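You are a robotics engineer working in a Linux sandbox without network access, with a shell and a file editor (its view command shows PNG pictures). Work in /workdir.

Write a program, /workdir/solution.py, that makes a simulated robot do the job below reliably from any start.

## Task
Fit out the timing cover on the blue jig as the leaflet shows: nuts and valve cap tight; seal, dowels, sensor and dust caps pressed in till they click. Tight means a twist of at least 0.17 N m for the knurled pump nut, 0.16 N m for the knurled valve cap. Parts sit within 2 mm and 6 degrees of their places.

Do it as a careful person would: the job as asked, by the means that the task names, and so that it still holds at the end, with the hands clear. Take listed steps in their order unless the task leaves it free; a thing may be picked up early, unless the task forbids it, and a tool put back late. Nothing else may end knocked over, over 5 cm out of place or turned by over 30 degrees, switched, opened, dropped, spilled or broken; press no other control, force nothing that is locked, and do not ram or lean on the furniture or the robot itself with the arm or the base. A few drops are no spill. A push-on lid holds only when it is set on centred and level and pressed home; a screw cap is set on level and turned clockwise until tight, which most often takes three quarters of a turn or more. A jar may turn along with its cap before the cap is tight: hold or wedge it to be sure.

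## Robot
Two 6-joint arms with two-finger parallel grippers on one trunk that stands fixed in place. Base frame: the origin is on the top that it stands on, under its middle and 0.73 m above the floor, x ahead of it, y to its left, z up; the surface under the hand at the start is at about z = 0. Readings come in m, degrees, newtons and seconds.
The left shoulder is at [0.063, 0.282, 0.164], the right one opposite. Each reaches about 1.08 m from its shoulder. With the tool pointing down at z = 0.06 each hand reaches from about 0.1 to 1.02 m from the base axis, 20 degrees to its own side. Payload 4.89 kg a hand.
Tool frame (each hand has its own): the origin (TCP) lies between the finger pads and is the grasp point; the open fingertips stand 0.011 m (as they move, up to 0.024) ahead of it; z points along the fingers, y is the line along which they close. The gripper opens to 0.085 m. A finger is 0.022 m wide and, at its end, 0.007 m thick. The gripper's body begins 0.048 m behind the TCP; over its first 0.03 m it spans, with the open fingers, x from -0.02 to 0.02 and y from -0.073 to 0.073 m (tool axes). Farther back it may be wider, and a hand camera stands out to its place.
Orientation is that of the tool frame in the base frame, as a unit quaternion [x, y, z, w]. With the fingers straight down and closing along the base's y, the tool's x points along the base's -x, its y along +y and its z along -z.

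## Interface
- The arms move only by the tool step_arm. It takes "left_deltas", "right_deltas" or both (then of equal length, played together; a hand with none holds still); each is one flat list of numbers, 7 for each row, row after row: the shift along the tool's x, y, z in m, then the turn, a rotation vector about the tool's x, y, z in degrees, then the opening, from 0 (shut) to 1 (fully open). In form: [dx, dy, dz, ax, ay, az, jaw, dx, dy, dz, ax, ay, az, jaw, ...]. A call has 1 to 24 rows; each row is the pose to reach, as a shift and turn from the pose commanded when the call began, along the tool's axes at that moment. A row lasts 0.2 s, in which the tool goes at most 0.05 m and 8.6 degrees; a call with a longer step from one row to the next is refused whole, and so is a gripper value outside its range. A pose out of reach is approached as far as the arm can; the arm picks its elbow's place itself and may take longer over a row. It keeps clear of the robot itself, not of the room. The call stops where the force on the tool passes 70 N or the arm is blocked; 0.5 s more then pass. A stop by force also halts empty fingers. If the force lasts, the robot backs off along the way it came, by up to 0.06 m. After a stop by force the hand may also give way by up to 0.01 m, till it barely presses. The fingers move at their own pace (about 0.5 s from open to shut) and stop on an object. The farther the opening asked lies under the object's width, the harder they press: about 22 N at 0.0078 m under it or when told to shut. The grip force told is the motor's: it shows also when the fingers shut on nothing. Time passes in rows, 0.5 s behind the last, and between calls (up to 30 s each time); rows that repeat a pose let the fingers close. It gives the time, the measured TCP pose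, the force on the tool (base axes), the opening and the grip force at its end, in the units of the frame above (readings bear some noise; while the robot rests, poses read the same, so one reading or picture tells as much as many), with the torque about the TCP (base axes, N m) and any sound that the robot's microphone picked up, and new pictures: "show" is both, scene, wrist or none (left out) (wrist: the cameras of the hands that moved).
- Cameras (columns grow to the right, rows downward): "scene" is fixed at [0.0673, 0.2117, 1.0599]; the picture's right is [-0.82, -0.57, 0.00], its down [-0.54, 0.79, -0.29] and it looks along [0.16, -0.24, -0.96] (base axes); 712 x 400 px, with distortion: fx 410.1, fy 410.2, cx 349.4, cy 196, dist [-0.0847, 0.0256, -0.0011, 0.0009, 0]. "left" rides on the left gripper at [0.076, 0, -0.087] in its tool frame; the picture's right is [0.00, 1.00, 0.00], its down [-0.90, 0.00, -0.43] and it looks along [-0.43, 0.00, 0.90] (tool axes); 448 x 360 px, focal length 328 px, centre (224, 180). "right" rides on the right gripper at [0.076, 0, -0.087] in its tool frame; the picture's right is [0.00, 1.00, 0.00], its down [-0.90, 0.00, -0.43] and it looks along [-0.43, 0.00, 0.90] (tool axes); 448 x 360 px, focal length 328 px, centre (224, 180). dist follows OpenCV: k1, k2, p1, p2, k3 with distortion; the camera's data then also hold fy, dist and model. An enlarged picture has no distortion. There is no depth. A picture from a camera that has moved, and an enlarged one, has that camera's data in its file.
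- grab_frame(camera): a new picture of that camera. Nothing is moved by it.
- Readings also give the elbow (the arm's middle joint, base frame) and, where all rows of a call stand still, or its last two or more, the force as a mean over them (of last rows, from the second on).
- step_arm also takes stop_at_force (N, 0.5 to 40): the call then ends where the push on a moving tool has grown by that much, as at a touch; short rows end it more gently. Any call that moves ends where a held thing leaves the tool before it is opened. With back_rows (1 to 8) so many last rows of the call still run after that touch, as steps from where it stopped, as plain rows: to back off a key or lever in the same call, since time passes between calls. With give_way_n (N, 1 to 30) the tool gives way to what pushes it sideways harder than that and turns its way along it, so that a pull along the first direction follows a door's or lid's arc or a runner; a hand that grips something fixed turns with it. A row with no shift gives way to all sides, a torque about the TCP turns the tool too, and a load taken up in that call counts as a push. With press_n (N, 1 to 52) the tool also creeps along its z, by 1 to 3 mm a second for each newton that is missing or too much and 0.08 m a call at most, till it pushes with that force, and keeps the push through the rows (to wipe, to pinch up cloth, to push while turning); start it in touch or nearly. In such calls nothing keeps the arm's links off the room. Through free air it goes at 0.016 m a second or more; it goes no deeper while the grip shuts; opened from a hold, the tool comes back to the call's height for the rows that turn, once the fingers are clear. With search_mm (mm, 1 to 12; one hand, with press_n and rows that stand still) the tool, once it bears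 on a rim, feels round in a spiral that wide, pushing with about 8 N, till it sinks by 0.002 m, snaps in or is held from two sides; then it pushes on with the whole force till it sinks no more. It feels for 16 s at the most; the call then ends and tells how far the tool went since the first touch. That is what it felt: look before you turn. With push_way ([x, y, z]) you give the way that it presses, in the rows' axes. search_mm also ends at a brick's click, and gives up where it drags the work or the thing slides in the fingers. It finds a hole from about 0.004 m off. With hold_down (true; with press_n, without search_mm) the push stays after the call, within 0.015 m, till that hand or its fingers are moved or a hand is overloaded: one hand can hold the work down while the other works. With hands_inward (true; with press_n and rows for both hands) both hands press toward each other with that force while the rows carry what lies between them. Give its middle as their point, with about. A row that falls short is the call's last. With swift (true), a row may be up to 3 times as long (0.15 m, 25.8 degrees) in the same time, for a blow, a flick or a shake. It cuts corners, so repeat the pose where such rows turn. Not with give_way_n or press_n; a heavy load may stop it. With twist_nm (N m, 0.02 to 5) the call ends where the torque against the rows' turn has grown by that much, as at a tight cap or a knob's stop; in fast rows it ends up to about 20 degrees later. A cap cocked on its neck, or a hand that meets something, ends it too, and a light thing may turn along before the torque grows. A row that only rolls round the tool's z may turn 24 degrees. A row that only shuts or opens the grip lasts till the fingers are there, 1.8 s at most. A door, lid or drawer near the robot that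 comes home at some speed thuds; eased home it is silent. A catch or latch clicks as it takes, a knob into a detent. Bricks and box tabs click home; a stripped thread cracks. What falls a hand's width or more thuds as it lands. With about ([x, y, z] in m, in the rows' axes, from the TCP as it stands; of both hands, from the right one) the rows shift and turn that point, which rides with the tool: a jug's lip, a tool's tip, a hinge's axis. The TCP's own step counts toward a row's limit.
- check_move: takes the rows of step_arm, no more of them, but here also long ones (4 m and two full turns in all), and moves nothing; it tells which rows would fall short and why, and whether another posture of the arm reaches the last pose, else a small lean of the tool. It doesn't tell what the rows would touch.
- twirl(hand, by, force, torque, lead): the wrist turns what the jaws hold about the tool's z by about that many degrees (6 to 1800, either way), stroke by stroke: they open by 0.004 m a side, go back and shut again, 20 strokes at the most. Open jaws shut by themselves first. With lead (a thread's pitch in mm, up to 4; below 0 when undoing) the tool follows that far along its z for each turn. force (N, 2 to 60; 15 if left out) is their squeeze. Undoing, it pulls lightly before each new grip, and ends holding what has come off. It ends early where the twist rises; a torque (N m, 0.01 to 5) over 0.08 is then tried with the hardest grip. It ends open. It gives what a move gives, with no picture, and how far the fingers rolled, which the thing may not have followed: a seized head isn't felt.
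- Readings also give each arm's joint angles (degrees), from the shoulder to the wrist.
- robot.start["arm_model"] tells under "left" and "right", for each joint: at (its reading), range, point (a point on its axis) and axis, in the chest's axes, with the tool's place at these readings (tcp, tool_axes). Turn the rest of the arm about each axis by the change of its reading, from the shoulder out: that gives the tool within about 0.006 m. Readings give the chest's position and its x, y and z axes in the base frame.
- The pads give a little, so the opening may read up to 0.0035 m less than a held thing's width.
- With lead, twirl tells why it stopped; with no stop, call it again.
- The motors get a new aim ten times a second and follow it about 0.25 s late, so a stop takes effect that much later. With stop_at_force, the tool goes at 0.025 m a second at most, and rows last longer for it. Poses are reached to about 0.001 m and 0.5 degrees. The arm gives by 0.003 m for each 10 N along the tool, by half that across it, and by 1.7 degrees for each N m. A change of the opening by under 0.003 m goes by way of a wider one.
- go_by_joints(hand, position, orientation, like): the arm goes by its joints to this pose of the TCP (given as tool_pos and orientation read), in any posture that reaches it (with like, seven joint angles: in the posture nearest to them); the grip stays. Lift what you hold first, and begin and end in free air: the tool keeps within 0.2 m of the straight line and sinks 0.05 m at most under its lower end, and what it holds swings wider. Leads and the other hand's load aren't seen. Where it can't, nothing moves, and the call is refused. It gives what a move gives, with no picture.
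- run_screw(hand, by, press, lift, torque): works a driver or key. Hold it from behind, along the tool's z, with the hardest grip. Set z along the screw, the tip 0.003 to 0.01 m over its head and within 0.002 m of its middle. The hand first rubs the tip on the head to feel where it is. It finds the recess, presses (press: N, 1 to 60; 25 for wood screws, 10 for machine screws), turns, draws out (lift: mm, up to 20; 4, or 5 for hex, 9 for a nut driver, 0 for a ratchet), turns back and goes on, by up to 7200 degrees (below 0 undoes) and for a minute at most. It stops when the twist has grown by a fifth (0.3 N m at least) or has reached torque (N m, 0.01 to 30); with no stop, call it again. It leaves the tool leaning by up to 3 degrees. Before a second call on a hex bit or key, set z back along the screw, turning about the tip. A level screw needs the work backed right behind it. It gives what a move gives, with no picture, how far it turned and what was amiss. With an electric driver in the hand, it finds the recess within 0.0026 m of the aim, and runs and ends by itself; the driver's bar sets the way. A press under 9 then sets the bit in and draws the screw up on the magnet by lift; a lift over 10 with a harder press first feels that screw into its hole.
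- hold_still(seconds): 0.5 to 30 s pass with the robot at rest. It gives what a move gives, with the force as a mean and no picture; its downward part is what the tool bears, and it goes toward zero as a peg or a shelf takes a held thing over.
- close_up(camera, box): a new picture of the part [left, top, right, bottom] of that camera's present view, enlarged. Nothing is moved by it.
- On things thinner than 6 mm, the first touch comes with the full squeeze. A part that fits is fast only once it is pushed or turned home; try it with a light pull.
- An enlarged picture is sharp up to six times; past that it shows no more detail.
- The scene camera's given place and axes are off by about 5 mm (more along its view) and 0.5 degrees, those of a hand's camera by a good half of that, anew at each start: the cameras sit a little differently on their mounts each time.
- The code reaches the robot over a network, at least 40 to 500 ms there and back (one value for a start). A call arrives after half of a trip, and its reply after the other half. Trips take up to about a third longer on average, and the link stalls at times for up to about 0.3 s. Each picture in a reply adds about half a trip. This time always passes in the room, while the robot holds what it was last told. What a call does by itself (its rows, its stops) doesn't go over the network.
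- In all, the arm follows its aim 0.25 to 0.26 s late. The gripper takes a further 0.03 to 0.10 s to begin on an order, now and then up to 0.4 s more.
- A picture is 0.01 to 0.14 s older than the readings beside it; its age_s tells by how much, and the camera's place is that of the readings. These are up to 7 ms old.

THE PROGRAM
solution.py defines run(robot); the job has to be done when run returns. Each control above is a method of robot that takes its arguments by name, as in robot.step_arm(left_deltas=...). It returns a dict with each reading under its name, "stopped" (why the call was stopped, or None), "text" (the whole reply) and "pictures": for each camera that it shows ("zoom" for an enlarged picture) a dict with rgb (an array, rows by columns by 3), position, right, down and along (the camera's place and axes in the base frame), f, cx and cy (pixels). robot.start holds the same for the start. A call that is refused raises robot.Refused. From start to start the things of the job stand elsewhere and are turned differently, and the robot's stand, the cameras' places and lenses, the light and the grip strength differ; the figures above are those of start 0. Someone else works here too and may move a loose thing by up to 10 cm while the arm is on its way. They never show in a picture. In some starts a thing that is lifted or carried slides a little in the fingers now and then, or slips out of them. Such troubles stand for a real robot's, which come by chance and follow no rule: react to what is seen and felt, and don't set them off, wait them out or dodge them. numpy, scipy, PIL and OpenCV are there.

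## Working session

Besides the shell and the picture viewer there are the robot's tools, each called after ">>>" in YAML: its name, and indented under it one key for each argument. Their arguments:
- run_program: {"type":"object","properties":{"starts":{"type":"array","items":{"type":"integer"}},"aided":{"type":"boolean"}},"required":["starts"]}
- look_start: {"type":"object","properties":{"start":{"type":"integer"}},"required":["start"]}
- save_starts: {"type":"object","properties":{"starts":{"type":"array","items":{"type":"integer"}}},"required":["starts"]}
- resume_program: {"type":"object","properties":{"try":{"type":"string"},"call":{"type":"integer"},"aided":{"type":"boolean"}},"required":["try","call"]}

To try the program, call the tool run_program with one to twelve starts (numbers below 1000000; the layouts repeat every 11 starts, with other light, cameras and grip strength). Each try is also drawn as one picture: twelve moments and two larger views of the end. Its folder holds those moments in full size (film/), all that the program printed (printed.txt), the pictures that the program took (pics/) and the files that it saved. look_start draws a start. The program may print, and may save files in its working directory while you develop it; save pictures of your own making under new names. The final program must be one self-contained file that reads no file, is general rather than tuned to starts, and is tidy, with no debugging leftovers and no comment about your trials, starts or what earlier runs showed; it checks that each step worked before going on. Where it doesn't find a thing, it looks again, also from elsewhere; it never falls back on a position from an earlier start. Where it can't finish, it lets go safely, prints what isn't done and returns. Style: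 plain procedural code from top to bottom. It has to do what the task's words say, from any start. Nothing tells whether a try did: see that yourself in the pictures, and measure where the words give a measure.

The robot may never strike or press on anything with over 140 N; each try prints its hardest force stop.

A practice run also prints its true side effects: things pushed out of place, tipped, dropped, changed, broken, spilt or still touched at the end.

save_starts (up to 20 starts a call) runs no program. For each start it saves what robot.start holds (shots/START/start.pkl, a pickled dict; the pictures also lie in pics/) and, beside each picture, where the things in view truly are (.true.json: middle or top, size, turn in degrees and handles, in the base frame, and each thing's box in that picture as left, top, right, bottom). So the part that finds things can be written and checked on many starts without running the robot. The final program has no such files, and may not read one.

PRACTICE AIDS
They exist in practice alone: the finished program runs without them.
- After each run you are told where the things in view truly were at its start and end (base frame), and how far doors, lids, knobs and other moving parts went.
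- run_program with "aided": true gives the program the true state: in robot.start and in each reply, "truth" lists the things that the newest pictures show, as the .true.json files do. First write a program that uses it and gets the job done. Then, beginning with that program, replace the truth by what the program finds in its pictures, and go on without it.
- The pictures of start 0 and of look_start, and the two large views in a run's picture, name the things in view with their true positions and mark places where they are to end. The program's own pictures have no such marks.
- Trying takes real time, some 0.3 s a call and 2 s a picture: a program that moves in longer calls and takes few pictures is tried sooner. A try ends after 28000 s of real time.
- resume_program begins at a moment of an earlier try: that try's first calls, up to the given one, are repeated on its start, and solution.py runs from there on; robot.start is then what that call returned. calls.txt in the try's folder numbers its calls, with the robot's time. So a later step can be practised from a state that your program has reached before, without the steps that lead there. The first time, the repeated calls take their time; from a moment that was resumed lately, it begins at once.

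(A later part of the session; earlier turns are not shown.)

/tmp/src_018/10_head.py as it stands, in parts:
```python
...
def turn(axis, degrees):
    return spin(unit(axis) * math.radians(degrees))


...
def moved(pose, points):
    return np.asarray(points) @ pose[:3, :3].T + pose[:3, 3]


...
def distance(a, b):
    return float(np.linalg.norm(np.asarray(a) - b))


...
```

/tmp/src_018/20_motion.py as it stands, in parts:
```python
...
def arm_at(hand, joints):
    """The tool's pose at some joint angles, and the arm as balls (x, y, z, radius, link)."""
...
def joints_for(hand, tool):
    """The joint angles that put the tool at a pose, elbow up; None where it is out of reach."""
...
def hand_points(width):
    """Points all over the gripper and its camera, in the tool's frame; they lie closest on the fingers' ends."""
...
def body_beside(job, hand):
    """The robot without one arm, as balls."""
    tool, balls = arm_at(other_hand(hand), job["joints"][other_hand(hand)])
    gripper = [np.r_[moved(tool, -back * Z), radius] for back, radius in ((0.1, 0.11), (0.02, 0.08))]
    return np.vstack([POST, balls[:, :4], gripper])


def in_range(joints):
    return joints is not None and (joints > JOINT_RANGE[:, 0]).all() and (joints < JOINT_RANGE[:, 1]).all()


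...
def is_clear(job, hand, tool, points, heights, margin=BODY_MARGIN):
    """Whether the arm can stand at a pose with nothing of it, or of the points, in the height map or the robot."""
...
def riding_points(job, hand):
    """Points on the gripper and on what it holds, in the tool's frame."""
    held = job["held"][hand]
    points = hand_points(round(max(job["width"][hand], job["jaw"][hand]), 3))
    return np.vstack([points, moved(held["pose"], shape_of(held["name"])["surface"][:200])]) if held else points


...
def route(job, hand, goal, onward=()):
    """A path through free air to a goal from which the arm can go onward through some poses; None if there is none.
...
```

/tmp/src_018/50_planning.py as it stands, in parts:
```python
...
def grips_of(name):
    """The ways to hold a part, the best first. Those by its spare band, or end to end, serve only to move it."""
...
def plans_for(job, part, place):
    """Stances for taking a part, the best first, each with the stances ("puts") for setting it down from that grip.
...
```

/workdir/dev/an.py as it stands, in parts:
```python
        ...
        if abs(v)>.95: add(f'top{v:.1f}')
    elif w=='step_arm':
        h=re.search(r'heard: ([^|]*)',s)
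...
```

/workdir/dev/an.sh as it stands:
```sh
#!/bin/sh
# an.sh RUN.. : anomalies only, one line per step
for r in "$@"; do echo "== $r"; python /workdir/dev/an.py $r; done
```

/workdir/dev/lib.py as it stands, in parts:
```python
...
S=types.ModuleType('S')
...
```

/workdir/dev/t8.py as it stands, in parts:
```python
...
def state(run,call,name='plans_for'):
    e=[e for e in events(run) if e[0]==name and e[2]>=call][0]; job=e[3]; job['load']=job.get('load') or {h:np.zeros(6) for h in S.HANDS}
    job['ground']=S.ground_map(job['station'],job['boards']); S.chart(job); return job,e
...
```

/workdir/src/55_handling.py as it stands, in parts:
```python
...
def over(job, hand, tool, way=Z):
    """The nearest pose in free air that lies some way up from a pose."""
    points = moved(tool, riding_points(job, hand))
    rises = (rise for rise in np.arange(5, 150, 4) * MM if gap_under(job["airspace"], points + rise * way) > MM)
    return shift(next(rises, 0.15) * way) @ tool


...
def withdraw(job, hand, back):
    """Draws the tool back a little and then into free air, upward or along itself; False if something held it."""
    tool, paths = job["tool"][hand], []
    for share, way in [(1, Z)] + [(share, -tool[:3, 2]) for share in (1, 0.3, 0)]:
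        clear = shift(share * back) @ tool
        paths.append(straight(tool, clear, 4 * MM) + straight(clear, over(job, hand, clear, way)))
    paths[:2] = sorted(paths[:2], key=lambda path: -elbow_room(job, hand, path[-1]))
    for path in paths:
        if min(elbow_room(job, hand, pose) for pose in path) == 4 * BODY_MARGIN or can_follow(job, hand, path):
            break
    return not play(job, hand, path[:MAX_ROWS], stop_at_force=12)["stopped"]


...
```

>>> run_program:
  starts: [400,401,402,403,404,405,406,408]
  aided: true

```text
start 400: the program ran to its end; ended at 2526 s after 1022 calls; force stops 0; side effects: none; picture: runs/019_start400/film.png
truly, at the start (base frame, m): pump liner middle [0.347, -0.412, 0.024], turned 9.0 degrees; pump rotor middle [0.496, -0.538, 0.022], turned -141.0 degrees; chain guide middle [0.334, 0.153, 0.022], turned 128.0 degrees; valve piston middle [0.528, -0.436, 0.021], turned 180.0 degrees; valve spring middle [0.232, -0.144, 0.031], turned 33.0 degrees; crank seal middle [0.43, 0.322, 0.015], turned -112.0 degrees; crank sensor middle [0.077, 0.044, 0.022], turned 52.0 degrees; knurled valve cap middle [0.338, -0.566, 0.013], turned -19.0 degrees; blued dowel middle [0.296, 0.322, 0.013], turned -51.0 degrees; blued dowel middle [0.319, 0.372, 0.013], turned -11.0 degrees; dust cap middle [0.071, -0.036, 0.011], turned -147.0 degrees; dust cap middle [0.474, 0.103, 0.01], turned -36.0 degrees; nylon finger pad middle [0.398, -0.69, 0.026], turned 90.0 degrees; centring ring middle [0.323, -0.685, 0.021], turned 90.0 degrees; nylon finger pad middle [0.398, -0.76, 0.026], turned 90.0 degrees; parts board middle [0.338, -0.725, 0.008], turned -90.0 degrees
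truly, at the end (base frame, m): pump rotor middle [0.349, -0.235, 0.047], turned -90.0 degrees; pump flange middle [0.358, -0.23, 0.052], turned -90.0 degrees; chain guide middle [0.349, -0.03, 0.05], turned -90.0 degrees; valve spring middle [0.219, -0.123, 0.044], turned 62.0 degrees; crank seal middle [0.349, -0.093, 0.046], turned -164.0 degrees; crank sensor middle [0.457, -0.071, 0.063], turned 105.0 degrees; knurled valve cap middle [0.219, -0.123, 0.054], turned 174.0 degrees; blued dowel middle [0.448, -0.129, 0.053], turned -98.0 degrees; blued dowel middle [0.351, 0.019, 0.053], turned -65.0 degrees; dust cap middle [0.401, -0.169, 0.053], turned -148.0 degrees; dust cap middle [0.247, -0.175, 0.053], turned 174.0 degrees; knurled pump nut middle [0.319, -0.201, 0.061], turned -160.0 degrees; knurled pump nut middle [0.396, -0.238, 0.061], turned -22.0 degrees; red air coupling middle [0.253, -0.77, 0.022], turned 90.0 degrees; part sensor middle [0.253, -0.725, 0.019], turned 90.0 degrees; blue air coupling middle [0.253, -0.68, 0.022], turned 90.0 degrees
The timing cover is fitted out.

start 401: the program ran to its end; ended at 1631 s after 769 calls; force stops 0; side effects: none; picture: runs/019_start401/film.png
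truly, at the start (base frame, m): pump liner middle [0.47, -0.29, 0.021], turned 96.0 degrees; pump rotor middle [0.331, -0.53, 0.028], turned 180.0 degrees; pump flange middle [0.184, -0.515, 0.02], turned -174.0 degrees; chain guide middle [0.186, 0.009, 0.019], turned -104.0 degrees; valve piston middle [0.371, -0.413, 0.036], turned 83.0 degrees; valve spring middle [0.298, -0.466, 0.029], turned -26.0 degrees; crank seal middle [0.388, 0.33, 0.015], turned 4.0 degrees; crank sensor middle [0.161, -0.071, 0.022], turned 46.0 degrees; knurled valve cap middle [0.487, -0.174, 0.025], turned -174.0 degrees; blued dowel middle [0.556, 0.14, 0.013], turned -163.0 degrees; blued dowel middle [0.154, 0.078, 0.013], turned -153.0 degrees; dust cap middle [0.298, 0.313, 0.011], turned -111.0 degrees; dust cap middle [0.043, 0.087, 0.011], turned -166.0 degrees; knurled pump nut middle [0.266, -0.548, 0.013], turned -59.0 degrees; knurled pump nut middle [0.497, -0.505, 0.013], turned 43.0 degrees; leaflet middle [0.637, -0.11, 0.133], turned -90.0 degrees
truly, at the end (base frame, m): pump rotor middle [0.349, -0.235, 0.047], turned -130.0 degrees; pump flange middle [0.358, -0.23, 0.052], turned -90.0 degrees; chain guide middle [0.349, -0.03, 0.05], turned -90.0 degrees; crank seal middle [0.349, -0.093, 0.046], turned -56.0 degrees; crank sensor middle [0.457, -0.071, 0.063], turned 19.0 degrees; knurled valve cap middle [0.219, -0.123, 0.054], turned -144.0 degrees; blued dowel middle [0.448, -0.129, 0.053], turned 170.0 degrees; blued dowel middle [0.351, 0.019, 0.053], turned -136.0 degrees; dust cap middle [0.247, -0.175, 0.053], turned -175.0 degrees; dust cap middle [0.401, -0.169, 0.053], turned -131.0 degrees; knurled pump nut middle [0.319, -0.201, 0.061],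 turned -13.0 degrees; knurled pump nut middle [0.396, -0.238, 0.061], turned -41.0 degrees; red air coupling middle [0.253, -0.77, 0.022], turned 90.0 degrees; part sensor middle [0.253, -0.725, 0.019], turned 90.0 degrees; blue air coupling middle [0.253, -0.68, 0.022], turned 90.0 degrees; centring ring middle [0.323, -0.685, 0.021], turned 90.0 degrees
The timing cover is fitted out.

start 402: the program ran to its end; ended at 1394 s after 696 calls; force stops 0; side effects: none; picture: runs/019_start402/film.png
truly, at the start (base frame, m): pump liner middle [0.198, -0.251, 0.02], turned -142.0 degrees; pump rotor middle [0.315, -0.31, 0.037], turned 126.0 degrees; pump flange middle [0.435, -0.244, 0.024], turned -4.0 degrees; chain guide middle [0.272, 0.441, 0.007], turned -38.0 degrees; valve piston middle [0.331, -0.22, 0.021], turned -143.0 degrees; valve spring middle [0.155, -0.171, 0.014], turned 95.0 degrees; crank seal middle [0.25, 0.161, 0.027], turned -163.0 degrees; crank sensor middle [0.055, 0.293, 0.022], turned 155.0 degrees; knurled valve cap middle [0.229, -0.144, 0.025], turned 91.0 degrees; blued dowel middle [0.529, 0.272, 0.013], turned 7.0 degrees; blued dowel middle [0.519, 0.236, 0.013], turned -87.0 degrees; dust cap middle [0.055, 0.102, 0.011], turned 49.0 degrees; dust cap middle [0.521, 0.337, 0.011], turned -149.0 degrees; knurled pump nut middle [0.313, -0.419, 0.013], turned -37.0 degrees; knurled pump nut middle [0.386, -0.442, 0.013], turned -63.0 degrees; leaflet middle [0.637, -0.01, 0.133], turned -90.0 degrees
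truly, at the end (base frame, m): pump flange middle [0.357, -0.13, 0.052], turned -90.0 degrees; chain guide middle [0.349, 0.07, 0.05], turned -90.0 degrees; crank seal middle [0.349, 0.007, 0.046], turned -170.0 degrees; crank sensor middle [0.457, 0.029, 0.063], turned 91.0 degrees; knurled valve cap middle [0.219, -0.023, 0.054], turned 108.0 degrees; blued dowel middle [0.351, 0.119, 0.053], turned -19.0 degrees; blued dowel middle [0.448, -0.029, 0.053], turned -112.0 degrees; dust cap middle [0.247, -0.075, 0.053], turned 65.0 degrees; dust cap middle [0.401, -0.069, 0.053], turned 165.0 degrees; knurled pump nut middle [0.396, -0.138, 0.061], turned 43.0 degrees; knurled pump nut middle [0.319, -0.101, 0.061], turned -26.0 degrees; red air coupling middle [0.253, -0.67, 0.022], turned 90.0 degrees; gripper body middle [0.228, -0.88, 0.032], turned -90.0 degrees; nylon finger pad middle [0.398, -0.66, 0.026], turned 90.0 degrees; parts board middle [0.338, -0.625, 0.008], turned -90.0 degrees; centring ring middle [0.323, -0.585, 0.021], turned 90.0 degrees
The timing cover is fitted out.

start 403: the program ran to its end; ended at 1588 s after 763 calls; force stops 0; side effects: none; picture: runs/019_start403/film.png
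truly, at the start (base frame, m): pump liner middle [0.494, -0.131, 0.021], turned -179.0 degrees; pump rotor middle [0.462, -0.22, 0.034], turned -123.0 degrees; pump flange middle [0.313, -0.332, 0.024], turned 89.0 degrees; chain guide middle [0.476, 0.121, 0.021], turned 162.0 degrees; valve piston middle [0.36, -0.052, 0.033], turned 41.0 degrees; valve spring middle [0.496, -0.403, 0.014], turned 57.0 degrees; crank seal middle [0.281, 0.384, 0.015], turned 102.0 degrees; crank sensor middle [0.167, 0.251, 0.022], turned -47.0 degrees; knurled valve cap middle [0.177, -0.264, 0.018], turned -15.0 degrees; blued dowel middle [0.36, 0.345, 0.013], turned 10.0 degrees; blued dowel middle [0.486, 0.334, 0.013], turned -164.0 degrees; dust cap middle [0.16, 0.048, 0.011], turned -59.0 degrees; dust cap middle [0.127, -0.081, 0.011], turned -34.0 degrees; knurled pump nut middle [0.226, -0.479, 0.013], turned -92.0 degrees; knurled pump nut middle [0.41, -0.398, 0.028], turned -62.0 degrees; leaflet middle [0.637, -0.06, 0.133], turned -90.0 degrees
truly, at the end (base frame, m): pump rotor middle [0.348, -0.184, 0.047], turned -130.0 degrees; pump flange middle [0.358, -0.18, 0.052], turned -90.0 degrees; chain guide middle [0.349, 0.021, 0.05], turned -90.0 degrees; valve piston middle [0.219, -0.073, 0.039], turned 11.0 degrees; crank seal middle [0.349, -0.043, 0.046], turned 7.0 degrees; crank sensor middle [0.457, -0.021, 0.063], turned -98.0 degrees; knurled valve cap middle [0.219, -0.073, 0.054], turned 23.0 degrees; blued dowel middle [0.351, 0.069, 0.053], turned -36.0 degrees; blued dowel middle [0.448, -0.079, 0.053], turned 155.0 degrees; dust cap middle [0.247, -0.125, 0.053], turned -57.0 degrees; dust cap middle [0.401, -0.119, 0.053], turned -62.0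 degrees; knurled pump nut middle [0.319, -0.151, 0.061], turned 115.0 degrees; knurled pump nut middle [0.396, -0.188, 0.061], turned -45.0 degrees; red air coupling middle [0.253, -0.72, 0.022], turned 90.0 degrees; part sensor middle [0.253, -0.675, 0.019], turned 90.0 degrees; nylon finger pad middle [0.398, -0.71, 0.026], turned 90.0 degrees
The timing cover is fitted out.

start 404: the program ran to its end; ended at 1795 s after 810 calls; force stops 0; side effects: none; picture: runs/019_start404/film.png
truly, at the start (base frame, m): pump liner middle [0.409, -0.44, 0.009], turned 43.0 degrees; pump rotor middle [0.448, -0.188, 0.034], turned -113.0 degrees; pump flange middle [0.288, -0.269, 0.024], turned -35.0 degrees; chain guide middle [0.157, 0.308, 0.015], turned -97.0 degrees; valve piston middle [0.496, -0.115, 0.033], turned -38.0 degrees; valve spring middle [0.515, -0.356, 0.014], turned -91.0 degrees; crank seal middle [0.412, 0.259, 0.03], turned 165.0 degrees; crank sensor middle [0.196, 0.472, 0.022], turned -34.0 degrees; knurled valve cap middle [0.161, -0.264, 0.013], turned -152.0 degrees; blued dowel middle [0.506, 0.271, 0.013], turned 51.0 degrees; blued dowel middle [0.28, 0.209, 0.013], turned -27.0 degrees; dust cap middle [0.249, 0.426, 0.011], turned -150.0 degrees; dust cap middle [0.151, 0.102, 0.011], turned 119.0 degrees; knurled pump nut middle [0.311, -0.434, 0.013], turned 46.0 degrees; knurled pump nut middle [0.213, -0.168, 0.025], turned -3.0 degrees; leaflet middle [0.637, -0.01, 0.133], turned -90.0 degrees
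truly, at the end (base frame, m): pump rotor middle [0.349, -0.135, 0.047], turned -91.0 degrees; pump flange middle [0.358, -0.13, 0.052], turned -89.0 degrees; chain guide middle [0.096, 0.284, 0.007], turned -101.0 degrees; crank seal middle [0.349, 0.007, 0.046], turned 135.0 degrees; crank sensor middle [0.457, 0.029, 0.063], turned -150.0 degrees; knurled valve cap middle [0.219, -0.023, 0.054], turned 36.0 degrees; blued dowel middle [0.448, -0.029, 0.053], turned 23.0 degrees; blued dowel middle [0.351, 0.119, 0.053], turned -44.0 degrees; dust cap middle [0.401, -0.069, 0.053], turned 90.0 degrees; dust cap middle [0.247, -0.075, 0.053], turned 114.0 degrees; knurled pump nut middle [0.319, -0.101, 0.061], turned 5.0 degrees; knurled pump nut middle [0.396, -0.138, 0.061], turned -14.0 degrees; red air coupling middle [0.253, -0.67, 0.022], turned 90.0 degrees; gripper body middle [0.228, -0.88, 0.032], turned -90.0 degrees; nylon finger pad middle [0.398, -0.66, 0.026], turned 90.0 degrees; blue air coupling middle [0.253, -0.58, 0.022], turned 90.0 degrees
FAILED chain guide
The pump nut slipped out of the fingers.
Not done: dowel

start 405: the program ran to its end; ended at 1625 s after 735 calls; force stops 0; side effects: none; picture: runs/019_start405/film.png
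truly, at the start (base frame, m): pump liner middle [0.457, -0.047, 0.021], turned 23.0 degrees; pump rotor middle [0.236, -0.264, 0.022], turned -46.0 degrees; pump flange middle [0.413, -0.183, 0.024], turned 78.0 degrees; chain guide middle [0.464, 0.274, 0.02], turned 137.0 degrees; valve piston middle [0.227, 0.052, 0.038], turned 125.0 degrees; valve spring middle [0.288, -0.197, 0.029], turned 151.0 degrees; crank seal middle [0.443, 0.45, 0.03], turned 25.0 degrees; crank sensor middle [0.158, 0.261, 0.022], turned 45.0 degrees; knurled valve cap middle [0.141, -0.131, 0.013], turned 171.0 degrees; blued dowel middle [0.331, 0.502, 0.013], turned -58.0 degrees; blued dowel middle [0.107, 0.085, 0.013], turned 137.0 degrees; dust cap middle [0.093, 0.143, 0.011], turned -45.0 degrees; dust cap middle [0.134, -0.041, 0.011], turned 150.0 degrees; knurled pump nut middle [0.209, -0.007, 0.025], turned 102.0 degrees; knurled pump nut middle [0.438, -0.358, 0.013], turned 29.0 degrees; leaflet middle [0.637, 0.09, 0.133], turned -90.0 degrees
truly, at the end (base frame, m): pump rotor middle [0.349, -0.035, 0.047], turned -10.0 degrees; pump flange middle [0.358, -0.03, 0.052], turned -90.0 degrees; chain guide middle [0.349, 0.171, 0.05], turned -90.0 degrees; crank seal middle [0.349, 0.107, 0.046], turned -26.0 degrees; crank sensor middle [0.457, 0.129, 0.063], turned 27.0 degrees; knurled valve cap middle [0.219, 0.077, 0.054], turned 162.0 degrees; blued dowel middle [0.351, 0.219, 0.053], turned -119.0 degrees; blued dowel middle [0.448, 0.071, 0.053], turned 164.0 degrees; dust cap middle [0.401, 0.031, 0.053], turned -28.0 degrees; dust cap middle [0.247, 0.025, 0.053], turned 142.0 degrees; knurled pump nut middle [0.396, -0.038, 0.061], turned 65.0 degrees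; knurled pump nut middle [0.319, -0.001, 0.061], turned 60.0 degrees; gripper body middle [0.228, -0.78, 0.032], turned -90.0 degrees; leaflet middle [0.587, -0.78, 0.133], turned -90.0 degrees; parts board middle [0.338, -0.525, 0.008], turned -90.0 degrees
The timing cover is fitted out.

start 406: the program ran to its end; ended at 1543 s after 747 calls; force stops 0; side effects: none; picture: runs/019_start406/film.png
truly, at the start (base frame, m): pump liner middle [0.516, -0.48, 0.009], turned -170.0 degrees; pump rotor middle [0.501, -0.381, 0.022], turned -91.0 degrees; valve piston middle [0.492, -0.157, 0.033], turned 124.0 degrees; crank seal middle [0.284, 0.309, 0.024], turned 154.0 degrees; crank sensor middle [0.059, 0.157, 0.022], turned 69.0 degrees; blued dowel middle [0.517, 0.258, 0.013], turned 104.0 degrees; blued dowel middle [0.482, 0.333, 0.013], turned -131.0 degrees; dust cap middle [0.353, 0.103, 0.011], turned 172.0 degrees; dust cap middle [0.542, 0.143, 0.011], turned -117.0 degrees; knurled pump nut middle [0.248, -0.455, 0.028], turned 64.0 degrees; knurled pump nut middle [0.154, -0.279, 0.013], turned -180.0 degrees; leaflet middle [0.637, -0.11, 0.133], turned -90.0 degrees; parts board middle [0.338, 0.2, 0.008], turned -90.0 degrees
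truly, at the end (base frame, m): pump flange middle [0.357, -0.229, 0.052], turned -91.0 degrees; chain guide middle [0.349, -0.029, 0.05], turned -90.0 degrees; crank seal middle [0.349, -0.093, 0.046], turned 82.0 degrees; knurled valve cap middle [0.219, -0.123, 0.054], turned 39.0 degrees; dust cap middle [0.247, -0.175, 0.053], turned 136.0 degrees; dust cap middle [0.401, -0.169, 0.053], turned -150.0 degrees; knurled pump nut middle [0.319, -0.201, 0.061], turned -170.0 degrees; knurled pump nut middle [0.396, -0.238, 0.061], turned -74.0 degrees; red air coupling middle [0.253, -0.77, 0.022], turned 90.0 degrees; part sensor middle [0.253, -0.725, 0.019], turned 90.0 degrees; blue air coupling middle [0.253, -0.68, 0.022], turned 90.0 degrees; centring ring middle [0.323, -0.685, 0.021], turned 90.0 degrees; nylon finger pad middle [0.398, -0.76, 0.026], turned 90.0 degrees; parts board middle [0.338, -0.725, 0.008], turned -90.0 degrees; nylon finger pad middle [0.398, -0.69, 0.026], turned 90.0 degrees; gripper body middle [0.228, -0.98, 0.032], turned -90.0 degrees
The timing cover is fitted out.

start 408: the program ran to its end; ended at 1892 s after 834 calls; force stops 0; side effects: none; picture: runs/019_start408/film.png
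truly, at the start (base frame, m): pump liner middle [0.466, 0.287, 0.018], turned 171.0 degrees; pump rotor middle [0.335, 0.118, 0.037], turned -24.0 degrees; pump flange middle [0.357, 0.246, 0.024], turned -23.0 degrees; chain guide middle [0.195, 0.613, 0.019], turned -31.0 degrees; valve piston middle [0.176, 0.164, 0.021], turned 120.0 degrees; valve spring middle [0.229, 0.087, 0.014], turned 142.0 degrees; crank seal middle [0.441, 0.877, 0.03], turned 154.0 degrees; crank sensor middle [0.346, 0.967, 0.022], turned 13.0 degrees; knurled valve cap middle [0.516, 0.136, 0.013], turned -157.0 degrees; blued dowel middle [0.066, 0.675, 0.013], turned 27.0 degrees; blued dowel middle [0.081, 0.619, 0.013], turned -45.0 degrees; dust cap middle [0.564, 0.816, 0.011], turned 82.0 degrees; dust cap middle [0.109, 0.83, 0.011], turned 175.0 degrees; knurled pump nut middle [0.146, 0.243, 0.013], turned 14.0 degrees; knurled pump nut middle [0.408, 0.052, 0.013], turned 102.0 degrees; nylon finger pad middle [0.398, -0.09, 0.026], turned 90.0 degrees
truly, at the end (base frame, m): pump rotor middle [0.349, 0.366, 0.047], turned 30.0 degrees; pump flange middle [0.358, 0.371, 0.052], turned -90.0 degrees; chain guide middle [0.349, 0.57, 0.05], turned -90.0 degrees; crank seal middle [0.349, 0.507, 0.046], turned 131.0 degrees; crank sensor middle [0.457, 0.529, 0.063], turned -31.0 degrees; knurled valve cap middle [0.219, 0.477, 0.054], turned -74.0 degrees; blued dowel middle [0.448, 0.471, 0.053], turned -59.0 degrees; blued dowel middle [0.351, 0.619, 0.053], turned -61.0 degrees; dust cap middle [0.247, 0.425, 0.053], turned 137.0 degrees; dust cap middle [0.401, 0.431, 0.053], turned 94.0 degrees; knurled pump nut middle [0.396, 0.362, 0.061], turned -167.0 degrees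; knurled pump nut middle [0.319, 0.399, 0.061], turned 100.0 degrees; parts board middle [0.338, 0.8, 0.008], turned -90.0 degrees; parts board middle [0.338, -0.635, 0.008], turned -90.0 degrees
The timing cover is fitted out.
```

```bash
cd /workdir; dev/an.sh $(ls runs | grep 019_) | sed 's/ last .*//' | cut -c1-700; grep -E "plans_for|inspect|spot_parts|pick_up" runs/019_start404/trace.txt | grep -E "guide" | cut -c1-220 | head -20
```

```text
== 019_start400
survey spot15 | SEAL@114 .*4 S <the held thing left the tool>@148 | GUIDE@150 .*3 S | LINER@182 .*11 S | FLANGE@261 planR15w25t0c22 . top-1.3 | NUT@289 planR-30w26t0c32 .*2 screw_homeFAIL@385 screw_homeFAIL@469 | NUT@546 benchR-30w26t0c32 put .*2 | PISTON@656 benchR0w16t0c13 put .*2 | CAP@734 i0.89T180 benchR135w36t90c58 put i0.81T86 benchR-45w36t0c39 put . | SENSOR@888 planL-15w20t0c32 . S | CAP@920 benchR-30w21t0c48 put . | CAP@975 i0.90T67 planL-15w21t0c28 . S
== 019_start401
survey spot15 | LINER@162 .*3 | ROTOR@195 i0.66T28 pick_upFAIL@208 inspNone spot4 . | FLANGE@253 i0.68T17 benchR-45w25t0c43 put . | NUT@310 .*3 | SPRING@495 check_holdFAIL@512 installFAIL@512 put . | CAP@692 planL-15w21t0c30 . | CAP@724 .
== 019_start402
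survey spot16 | SEAL@121 . <the held thing left the tool>@150 | GUIDE@152 planL15w25t0c23 . | LINER@180 i0.62T27 . | SENSOR@584 planR-15w20t0c28 . S | CAP@650 .
== 019_start403
survey spot15 | SEAL@123 benchR0w8t0c0 put . <the held thing left the tool>@177 | FLANGE@261 inspNone spot2 planR15w25t0c22 . | CAP@521 i0.77T22 planL-15w36t0c34 chk*3 .*3 S | CAP@710 . S
== 019_start404
survey spot15 | SEAL@122 .*4 S <the held thing left the tool>@158 | GUIDE@160 inspNone spot2 planR-30w25t0c53 NOPLAN spot0 spot5 planR-30w25t0c53 NOPLAN spot0 spot5 planR-30w25t0c53 NOPLAN fit_stepFAIL@267 | LINER@267 .*5 | FLANGE@327 .*3 | NUT@361 thud@376 <the held thing left the tool>@376 installFAIL@376 put . | NUT@456 spot2 . | SENSOR@710 planL-30w20t0c32 . | CAP@769 .
== 019_start405
survey spot15 | SEAL@119 . <the held thing left the tool>@148 | GUIDE@150 .*3 S | PISTON@423 benchL0w8t0c2 put . | CAP@684 . S
== 019_start406
survey spot15 | SEAL@110 i0.78T13 .*3 <the held thing left the tool>@141 | LINER@170 .*3 | ROTOR@203 .*3 S | FLANGE@237 pick_upFAIL@251 inspNone spot2 .*3 S | NUT@301 .*3 | PISTON@460 .*3 S | CAP@523 i0.84T30 .*2 | CAP@701 . S
== 019_start408
survey spot15 | SEAL@106 . <the held thing left the tool>@133 | GUIDE@135 .*3 S | LINER@166 i0.70T18 . | NUT@257 i0.87T180 benchL-135w26t90c68 put i0.94T90 benchL-45w26t0c41 put . screw_homeFAIL@386 | SPRING@563 planL-15w16t0c23 . | CAP@593 planL-15w36t0c28 . | CAP@792 . S
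[122 156s] spot_parts -> [<valve cap 1.05 [161.0, -264.0, 12.5] T0.0>, <crank seal 1.04 [412.2, 259.3, 29.9] T0.0>, <dust cap 0.88 [248.6, 426.2, 11.2] T0.0>, <dust cap 0.87 [150.8, 102.0, 11.2] T0.0>, <pump liner 0.86 [
[166 269s] inspect <chain guide 0.84 [156.9, 308.9, 19.6] T16.9> -> None (from 161, cpu 2.5)
[173 279s] spot_parts -> [<dust cap 1.00 [248.7, 426.8, 11.2] T0.0>, <chain guide 0.99 [95.9, 284.0, 7.0] T0.0>] (from 174, cpu 0.3)
[179 287s] inspect <chain guide 0.99 [95.9, 284.0, 7.0] T0.0> -> <chain guide 1.09 [96.3, 284.0, 7.0] T0.0> (from 174, cpu 2.3)
[179 287s] plans_for <chain guide 1.09 [96.3, 284.0, 7.0] T0.0> [0, 63.4000, 42.8000] -> [<plan right pitch-30 w25 tilt0 grip13.8 cost53.3 put17.5 drop0.0 stroke0> ..16] (from 180, cpu 1.8)
[181 295s] plans_for <chain guide 1.09 [96.3, 284.0, 7.0] T0.0> [0, 63.4000, 42.8000] -> [] (from 182, cpu 1.8)
[216 337s] spot_parts -> [<chain guide 1.03 [96.1, 284.1, 7.0] T0.0>, <dust cap 0.92 [248.7, 425.9, 11.2] T0.0>, <dust cap 0.82 [150.3, 102.1, 11.2] T0.0>, <crank sensor 0.76 [195.6, 472.2, 21.5] T0.0>, <dowel 0.65 [280.
[222 348s] inspect <chain guide 1.03 [96.1, 284.1, 7.0] T0.0> -> <chain guide 1.13 [96.0, 283.8, 7.0] T0.0> (from 217, cpu 1.5)
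[222 348s] plans_for <chain guide 1.13 [96.0, 283.8, 7.0] T0.0> [0, 63.4000, 42.8000] -> [<plan right pitch-30 w25 tilt0 grip13.8 cost53.2 put17.5 drop0.0 stroke0> ..16] (from 223, cpu 1.3)
[224 355s] plans_for <chain guide 1.13 [96.0, 283.8, 7.0] T0.0> [0, 63.4000, 42.8000] -> [] (from 225, cpu 1.7)
[259 398s] spot_parts -> [<chain guide 1.03 [96.0, 284.0, 7.0] T0.0>, <dust cap 0.93 [248.7, 426.0, 11.2] T0.0>, <dust cap 0.84 [150.4, 102.3, 11.2] T0.0>, <crank sensor 0.77 [195.8, 472.0, 21.5] T0.0>, <dowel 0.65 [280.
[265 409s] inspect <chain guide 1.03 [96.0, 284.0, 7.0] T0.0> -> <chain guide 1.09 [96.3, 283.8, 7.0] T0.0> (from 260, cpu 1.8)
[265 409s] plans_for <chain guide 1.09 [96.3, 283.8, 7.0] T0.0> [0, 63.4000, 42.8000] -> [<plan right pitch-30 w25 tilt0 grip13.8 cost53.2 put17.5 drop0.0 stroke0> ..16] (from 266, cpu 1.2)
[267 415s] plans_for <chain guide 1.09 [96.3, 283.8, 7.0] T0.0> [0, 63.4000, 42.8000] -> [] (from 268, cpu 1.7)
```

View /workdir/runs/019_start404/film.png

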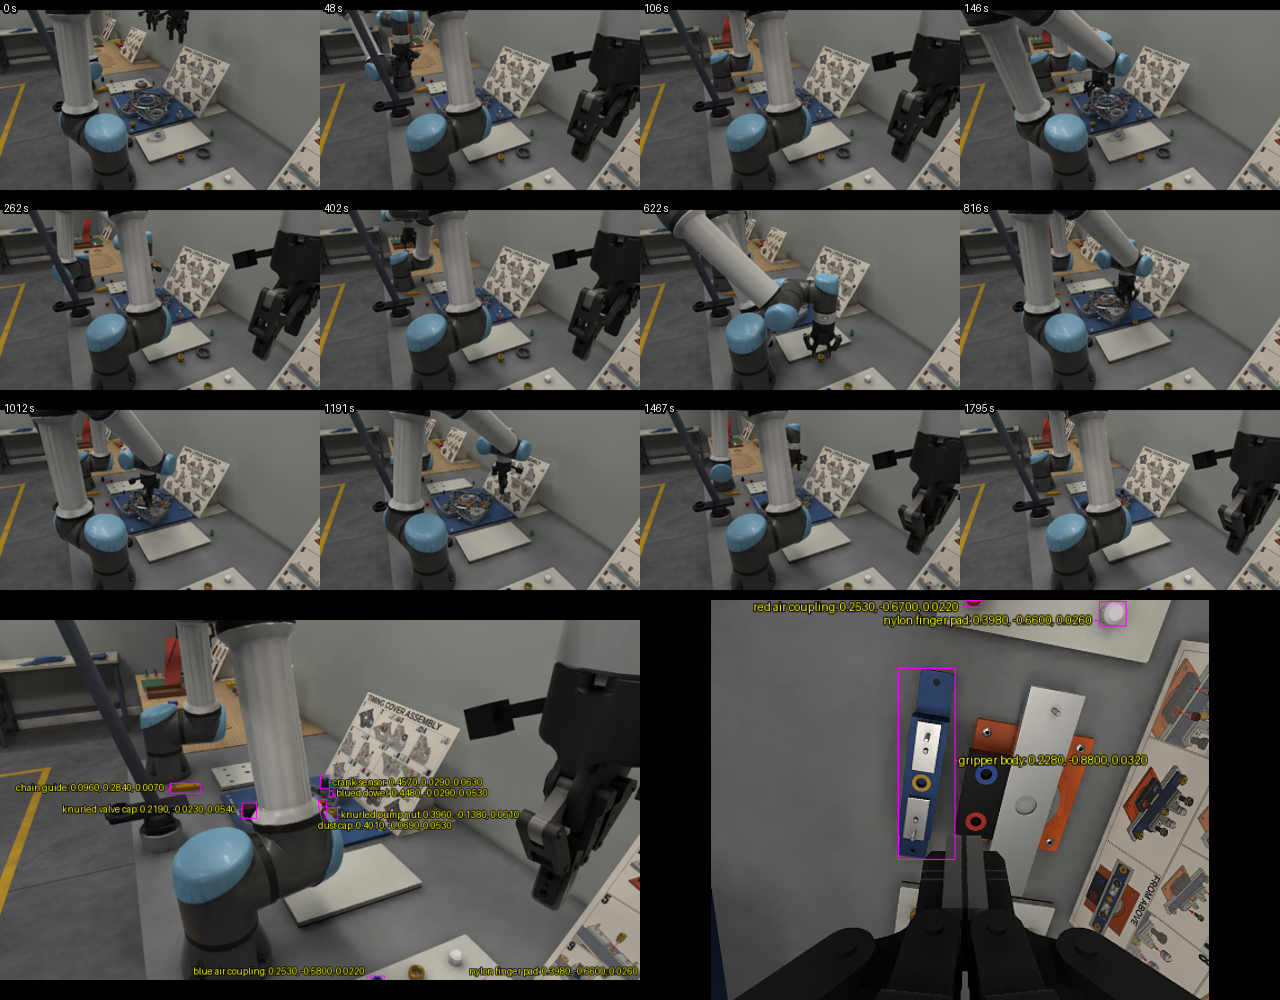

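```bash
cd /workdir/dev; cat > r1.py <<'E'
from t8 import *
np.set_printoptions(precision=0,suppress=True,linewidth=200)
job,e=state('019_start404',179); part,place=e[4]; part=min(job['loose'],key=lambda p:S.distance(p['pose'][:3,3],part['pose'][:3,3]))
plans=S.plans_for(job,part,place); job['joints']={h:S.PARKED for h in S.HANDS}
for h in S.HANDS: job['tool'][h]=S.arm_at(h,S.PARKED)[0]
S.can_follow=lambda *a:True
def gaps(hand,tool,points):
    joints=S.joints_for(hand,tool)
    if not S.in_range(joints): return 'range',None if joints is None else np.degrees(joints)
    arm, body = S.arm_at(hand, joints)[1], S.body_beside(job, hand)
    riding = np.column_stack([S.moved(tool, points[::5]), np.full(len(points[::5]), 0.01)])
    pairs = [(arm, body[:15]),(arm, body[15:]), (riding, body), (riding, arm[arm[:, 4] <= 4]), (arm[arm[:, 4] >= 5], arm[arm[:, 4] <= 2])]
    return np.array([(S.cdist(a[:, :3], b[:, :3]) - a[:, 3:4] - b[:, 3]).min() for a, b in pairs])*1000,np.degrees(joints)
print(job['width'],job['jaw'])
for p in plans[:3]:
    h=p['hand']; job['jaw'][h]=p['opening']; pts=S.riding_points(job,h); print(h,p['grip']['pitch'],round(p['cost']),'tool',*gaps(h,p['tool'],pts),'hover',*gaps(h,p['hover'],pts))
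    for way in (S.Z,-p['hover'][:3,2]):
        en=S.over(job,h,p['hover'],way); print('   ',en[:3,3]*1000,*gaps(h,en,pts),S.is_clear(job,h,en,pts,job['airspace']),S.route(job,h,en) is not None)
seen=set()
for g in S.grips_of('chain guide'):
    if abs(g['pitch'])<56 and (g['pitch'],g['width']) not in seen:
        seen.add((g['pitch'],g['width']))
        for h in S.HANDS:
            for az in (0,180):
                t=part['pose']@S.turn(S.Z,az)@g['tool']; print(h,g['pitch'],az,round(g['width']*1000),*gaps(h,t,S.hand_points(.039)))
E
python r1.py
```

```text
{'right': 0.0852, 'left': 0.0852} {'right': 0.085, 'left': 0.085}
right -30 53 tool [116.  25.  11. 155. 282.] [  66.   40.   87.  120.   61. -105.] hover [130.  25.  -9. 156. 281.] [  64.   37.   85.  114.   61. -107.]
    [125. 278.  87.] [132.  21. -11. 156. 281.] [  64.   36.   84.  112.   61. -107.] False False
    [138. 276.  88.] [136.  26. -10. 157. 280.] [  63.   36.   84.  111.   61. -108.] False False
right -30 55 tool [117.  25.  10. 155. 282.] [  65.   40.   87.  120.   61. -105.] hover [130.  26.  -9. 156. 281.] [  64.   37.   85.  114.   61. -107.]
    [126. 278.  89.] [133.  21. -11. 156. 280.] [  64.   36.   84.  112.   61. -107.] False False
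    [138. 276.  89.] [137.  26. -10. 157. 280.] [  63.   36.   84.  111.   61. -108.] False False
right -30 55 tool [115.  24.  10. 155. 282.] [  66.   40.   87.  120.   61. -105.] hover [128.  24.  -9. 156. 281.] [  64.   37.   86.  115.   61. -107.]
    [120. 279.  87.] [131.  20. -11. 156. 281.] [  64.   36.   85.  112.   61. -107.] False False
    [133. 277.  87.] [135.  25. -10. 156. 280.] [  63.   36.   84.  111.   61. -108.] False False
right 0 0 25 [ 81.  28.  -5. 107. 283.] [ 76.  39.  85. 125.  90.  88.]
right 0 180 25 [ 81.  28.  -3.  94. 283.] [ 76.  39.  85. 125.  90. -92.]
left 0 0 25 range None
left 0 180 25 range None
right -15 0 25 [ 60.  21. -16.  81. 283.] [ 82.  42.  83. 123. 105.  93.]
right -15 180 25 [100.   4.   8. 126. 283.] [ 70.  39.  87. 124.  75. -98.]
left -15 0 25 range None
left -15 180 25 range [  8. -55. 163.  94.  91. 177.]
right 15 0 25 [100.   4.   1. 133. 283.] [ 70.  39.  87. 124.  75.  82.]
right 15 180 25 [ 60.  21. -17.  62. 283.] [ 82.  42.  83. 123. 105. -87.]
left 15 0 25 range [  8. -55. 163.  94.  91.  -3.]
left 15 180 25 range None
right -30 0 25 [ 38.  20. -19.  55. 282.] [ 87.  45.  79. 120. 120.  99.]
right -30 180 25 [117.  27.  14. 155. 282.] [  65.   41.   87.  120.   61. -105.]
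left -30 0 25 range None
left -30 180 25 range [  9. -27. 158. 101.  91. 178.]
right 30 0 25 [117.  27.   8. 157. 282.] [ 65.  41.  87. 120.  61.  75.]
right 30 180 25 [ 38.  20. -20.  32. 282.] [ 87.  45.  79. 120. 120. -81.]
left 30 0 25 range [  9. -27. 158. 101.  91.  -2.]
left 30 180 25 range None
right -45 0 25 [ 11.  21. -18.  31. 281.] [ 91.  50.  75. 113. 134. 107.]
right -45 180 25 [134.  37.  20. 178. 281.] [  61.   43.   86.  113.   48. -114.]
left -45 0 25 range None
left -45 180 25 range [ 10.  -7. 152. 100.  91. 179.]
right 45 0 25 [134.  37.  15. 178. 281.] [ 61.  43.  86. 113.  48.  66.]
right 45 180 25 [ 11.  21. -20.   5. 281.] [ 91.  50.  75. 113. 134. -73.]
left 45 0 25 [160. 483. 189. -11.  61.] [ 10.  -7. 152. 100.  91.  -1.]
left 45 180 25 range None
right 0 0 14 [-53. 147.  59. 100. 185.] [ 75.  72. 105. 267.  86.  90.]
right 0 180 14 range None
left 0 0 14 [-53. 321.  88.  59. 147.] [ 72.  40. 126.  76. 119.  90.]
left 0 180 14 range [-117.   68.  169.  147.  129.   90.]
```

```bash
cd /workdir; grep -E "^\[(30[0-9]|31[0-9]|32[0-2]|38[3-9]|39[0-9]|40[0-9]|46[6-9]|4[789][0-9]|50[0-3]|53[0-9]|54[0-6]) " runs/019_start400/trace.txt | sed 's/step_arm //; s/stop_at_force/saf/; s/np.float64//' | cut -c1-190; grep fit_lens runs/019_start400/trace.txt | cut -c1-200
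```

```text
[301 504s]    {'saf': 4} [174.5, -364.6, 35.7] F [-0.4, -0.2, -0.1] Tz -0.0200 w 0.0402 
[304 509s]    {'saf': 12} [202.0, -352.0, 108.6] F [-0.4, 0.2, -0.9] Tz 0.0200 w 0.0232 
[304 509s] pick_up <pump nut 0.84 [165.8, -369.0, 13.0] T0.0> <plan right pitch-30 w26 tilt0 grip12.4 cost32.3 put16.2 drop0.0 stroke150> -> True (from 300, cpu 0.1)
[308 518s]    {'saf': 4} [386.3, -237.8, 107.6] F [-0.2, 1.0, -0.4] Tz -0.0100 w 0.0232 
[309 518s] hold 1.0543 [-0.5, 0.0, 0.1] [1.3, 0.1, 2.0]
[309 518s] check_hold right -> True (from 309, cpu 0.2)
[310 520s]    {'saf': 3} [386.4, -237.9, 102.3] F [-0.3, -0.9, -1.0] Tz 0.0000 w 0.0232 
[311 522s]    {'saf': 3} [386.2, -238.1, 97.5] F [-1.0, 0.1, -1.0] Tz 0.0100 w 0.0232 stopped in row 7 (right hand): touch
[311 522s] stop [-0.2, -0.1, 6.6]
[312 523s]    {'saf': 10} [386.2, -237.3, 102.4] F [0.4, 0.5, 0.0] Tz -0.0200 w 0.0232 
[313 527s]    {'saf': 3} [385.8, -237.9, 89.8] F [-0.7, -1.2, -0.3] Tz 0.0000 w 0.0232 stopped in row 15 (right hand): touch
[313 527s] stop [-0.6, 0.1, -1.1]
[313 527s] set_in right {} -> True (from 310, cpu 0.1)
[314 532s]    {'twist_nm': (0.25)} [405.0, -232.8, 89.4] F [0.9, 2.0, -0.6] Tz 0.0100 w 0.0232 
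[317 543s]    {'twist_nm': (0.25)} [404.3, -233.1, 88.8] F [2.2, -0.8, 0.4] Tz -0.0200 w 0.0245 
[320 555s]    {'twist_nm': (0.25)} [404.3, -233.3, 88.5] F [0.1, -1.5, 3.4] Tz 0.0200 w 0.0247 
[383 811s]    {'twist_nm': (0.36)} [404.2, -233.3, 83.5] F [-0.2, -1.2, 1.0] Tz 0.0900 w 0.0247 
[385 819s] screw_home right {} -> False (from 314, cpu 0.6)
[387 823s]    {'saf': 12} [372.9, -237.8, 115.1] F [-0.1, 0.3, 0.6] Tz -0.0300 w 0.0399 
[390 825s]    {'saf': 4} [380.9, -237.6, 120.5] F [1.1, 0.3, -0.3] Tz 0.0000 w 0.0000 
[391 829s]    {'saf': 3} [381.0, -238.3, 99.6] F [0.1, 0.1, -0.2] Tz 0.0100 w 0.0000 stopped in row 14 (right hand): touch
[391 829s] top -0.3090
[392 830s]    {'saf': 12} [381.5, -237.8, 117.8] F [0.6, -0.8, -0.2] Tz 0.0000 w 0.0000 
[392 830s] feel_top right pump nut [{} ..21] -> -0.0003 (from 388, cpu 0.1)
[395 833s]    {'saf': 4} [387.1, -238.0, 106.8] F [-0.6, 0.7, 0.6] Tz 0.0000 w 0.0400 
[396 836s]    {'saf': 4} [386.3, -237.5, 84.3] F [1.0, -0.1, 0.0] Tz -0.0700 w 0.0400 
[398 844s]    {'twist_nm': (0.26)} [404.1, -233.5, 83.9] F [0.1, -1.1, -0.1] Tz 0.1000 w 0.0247 
[401 858s]    {'twist_nm': (0.28)} [404.1, -233.5, 84.7] F [-0.8, 0.1, 0.6] Tz 0.1000 w 0.0249 
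[404 871s]    {'twist_nm': (0.28)} [404.0, -233.4, 84.6] F [-2.0, 2.6, -0.2] Tz 0.0900 w 0.0249 
[407 883s]    {'twist_nm': (0.35)} [404.4, -233.3, 84.3] F [0.0, -0.2, 1.7] Tz 0.1100 w 0.0248 
[467 1135s]    {'twist_nm': (0.36)} [404.3, -233.3, 84.5] F [2.6, -1.1, 3.7] Tz 0.1700 w 0.0246 
[469 1142s] screw_home right {} -> False (from 398, cpu 0.6)
[471 1146s]    {'saf': 12} [373.8, -237.7, 118.3] F [0.3, -0.6, -0.5] Tz -0.0100 w 0.0399 
[474 1149s]    {'saf': 4} [381.4, -238.3, 121.1] F [0.2, -0.4, 0.4] Tz 0.0300 w 0.0000 
[475 1152s]    {'saf': 3} [381.2, -237.8, 99.9] F [0.3, 0.1, 0.4] Tz -0.0100 w 0.0000 stopped in row 14 (right hand): touch
[475 1152s] top -0.0090
[476 1154s]    {'saf': 12} [380.6, -237.6, 119.1] F [0.5, 0.6, -0.1] Tz 0.0000 w 0.0000 
[476 1154s] feel_top right pump nut [{} ..21] -> -0.0000 (from 472, cpu 0.2)
[479 1157s]    {'saf': 4} [386.7, -237.0, 107.5] F [-0.2, -1.0, 0.7] Tz 0.0300 w 0.0399 
[480 1159s]    {'saf': 4} [386.4, -238.2, 84.0] F [-0.1, -0.1, -0.2] Tz -0.0100 w 0.0399 
[482 1167s]    {'twist_nm': (0.4)} [403.8, -233.7, 84.1] F [0.2, -0.3, 2.6] Tz 0.2600 w 0.0247 
[485 1179s]    {'twist_nm': (0.4)} [404.5, -233.1, 84.3] F [2.0, -0.8, 0.1] Tz 0.1800 w 0.0252 
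[488 1193s]    {'twist_nm': (0.4)} [403.7, -233.5, 84.1] F [0.0, 0.6, 2.1] Tz 0.0900 w 0.0250 
[491 1204s]    {'twist_nm': (0.35)} [403.7, -233.5, 84.3] F [-1.1, -0.3, 1.6] Tz 0.1600 w 0.0244 
[494 1217s]    {'twist_nm': (0.36)} [404.3, -233.0, 84.1] F [-0.5, 0.6, 0.2] Tz 0.0800 w 0.0249 
[497 1229s]    {'twist_nm': (0.4)} [404.4, -233.3, 84.6] F [-2.1, 0.1, -0.6] Tz 0.1700 w 0.0247 
[500 1242s]    {'twist_nm': (0.4)} [403.7, -233.6, 84.3] F [-0.9, 2.8, 2.1] Tz 0.0800 w 0.0250 
[503 1254s]    {'twist_nm': (0.33999999999999997)} [404.2, -233.2, 83.9] F [-0.5, 2.3, 0.3] Tz 0.0900 w 0.0247 
[530 1362s]    {'twist_nm': (0.36)} [403.8, -233.6, 84.2] F [-1.3, -0.4, -0.2] Tz 0.2200 w 0.0247 
[533 1374s]    {'twist_nm': (0.33999999999999997)} [404.5, -233.0, 84.5] F [-4.1, 1.5, 2.2] Tz 0.2000 w 0.0246 
[536 1383s]    {'twist_nm': (0.33)} [387.5, -237.9, 83.6] F [0.2, -0.3, 0.7] Tz 0.2500 w 0.0232 stopped in row 2 (right hand): the torque grew by the amount asked; the commanded pose is now 
[539 1387s]    {'twist_nm': (0.25)} [386.3, -237.8, 84.4] F [-4.5, -1.6, 4.1] Tz 0.0200 w 0.0235 stopped in row 3 (right hand): the torque grew by the amount asked; the commanded pose is now
[539 1387s] screw_home right {} -> True (from 482, cpu 0.5)
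[541 1390s]    {'saf': 12} [373.8, -237.4, 115.9] F [-0.4, -0.4, 0.1] Tz 0.0200 w 0.0396 
[544 1393s]    {'saf': 4} [380.9, -237.5, 121.2] F [0.1, -0.5, 0.0] Tz 0.0200 w 0.0001 
[545 1396s]    {'saf': 3} [381.0, -238.5, 99.5] F [-0.3, 0.8, -0.4] Tz -0.0100 w 0.0001 stopped in row 13 (right hand): touch
[545 1396s] top -0.4090
[546 1398s]    {'saf': 12} [381.6, -238.3, 117.6] F [0.5, 0.0, 0.2] Tz -0.0300 w 0.0001 
[546 1398s] feel_top right pump nut [{} ..21] -> -0.0004 (from 542, cpu 0.2)
[546 1398s] install <plan right pitch-30 w26 tilt0 grip12.4 cost32.3 put16.2 drop0.0 stroke150> -> True (from 305, cpu 3.0)
[546 1398s] fit_step pump nut [47, -145, 48.3000] -> True (from 290, cpu 40.8)
[546 1398s] maxrss 318 cpu 143
[546 1398s] >> fit_step pump nut [-30, -108, 48.3000]
[70 68s] fit_lens -> [{} ..3] (from 71, cpu 6.9)
[114 118s] fit_lens -> [{} ..3] (from 115, cpu 4.6)
```

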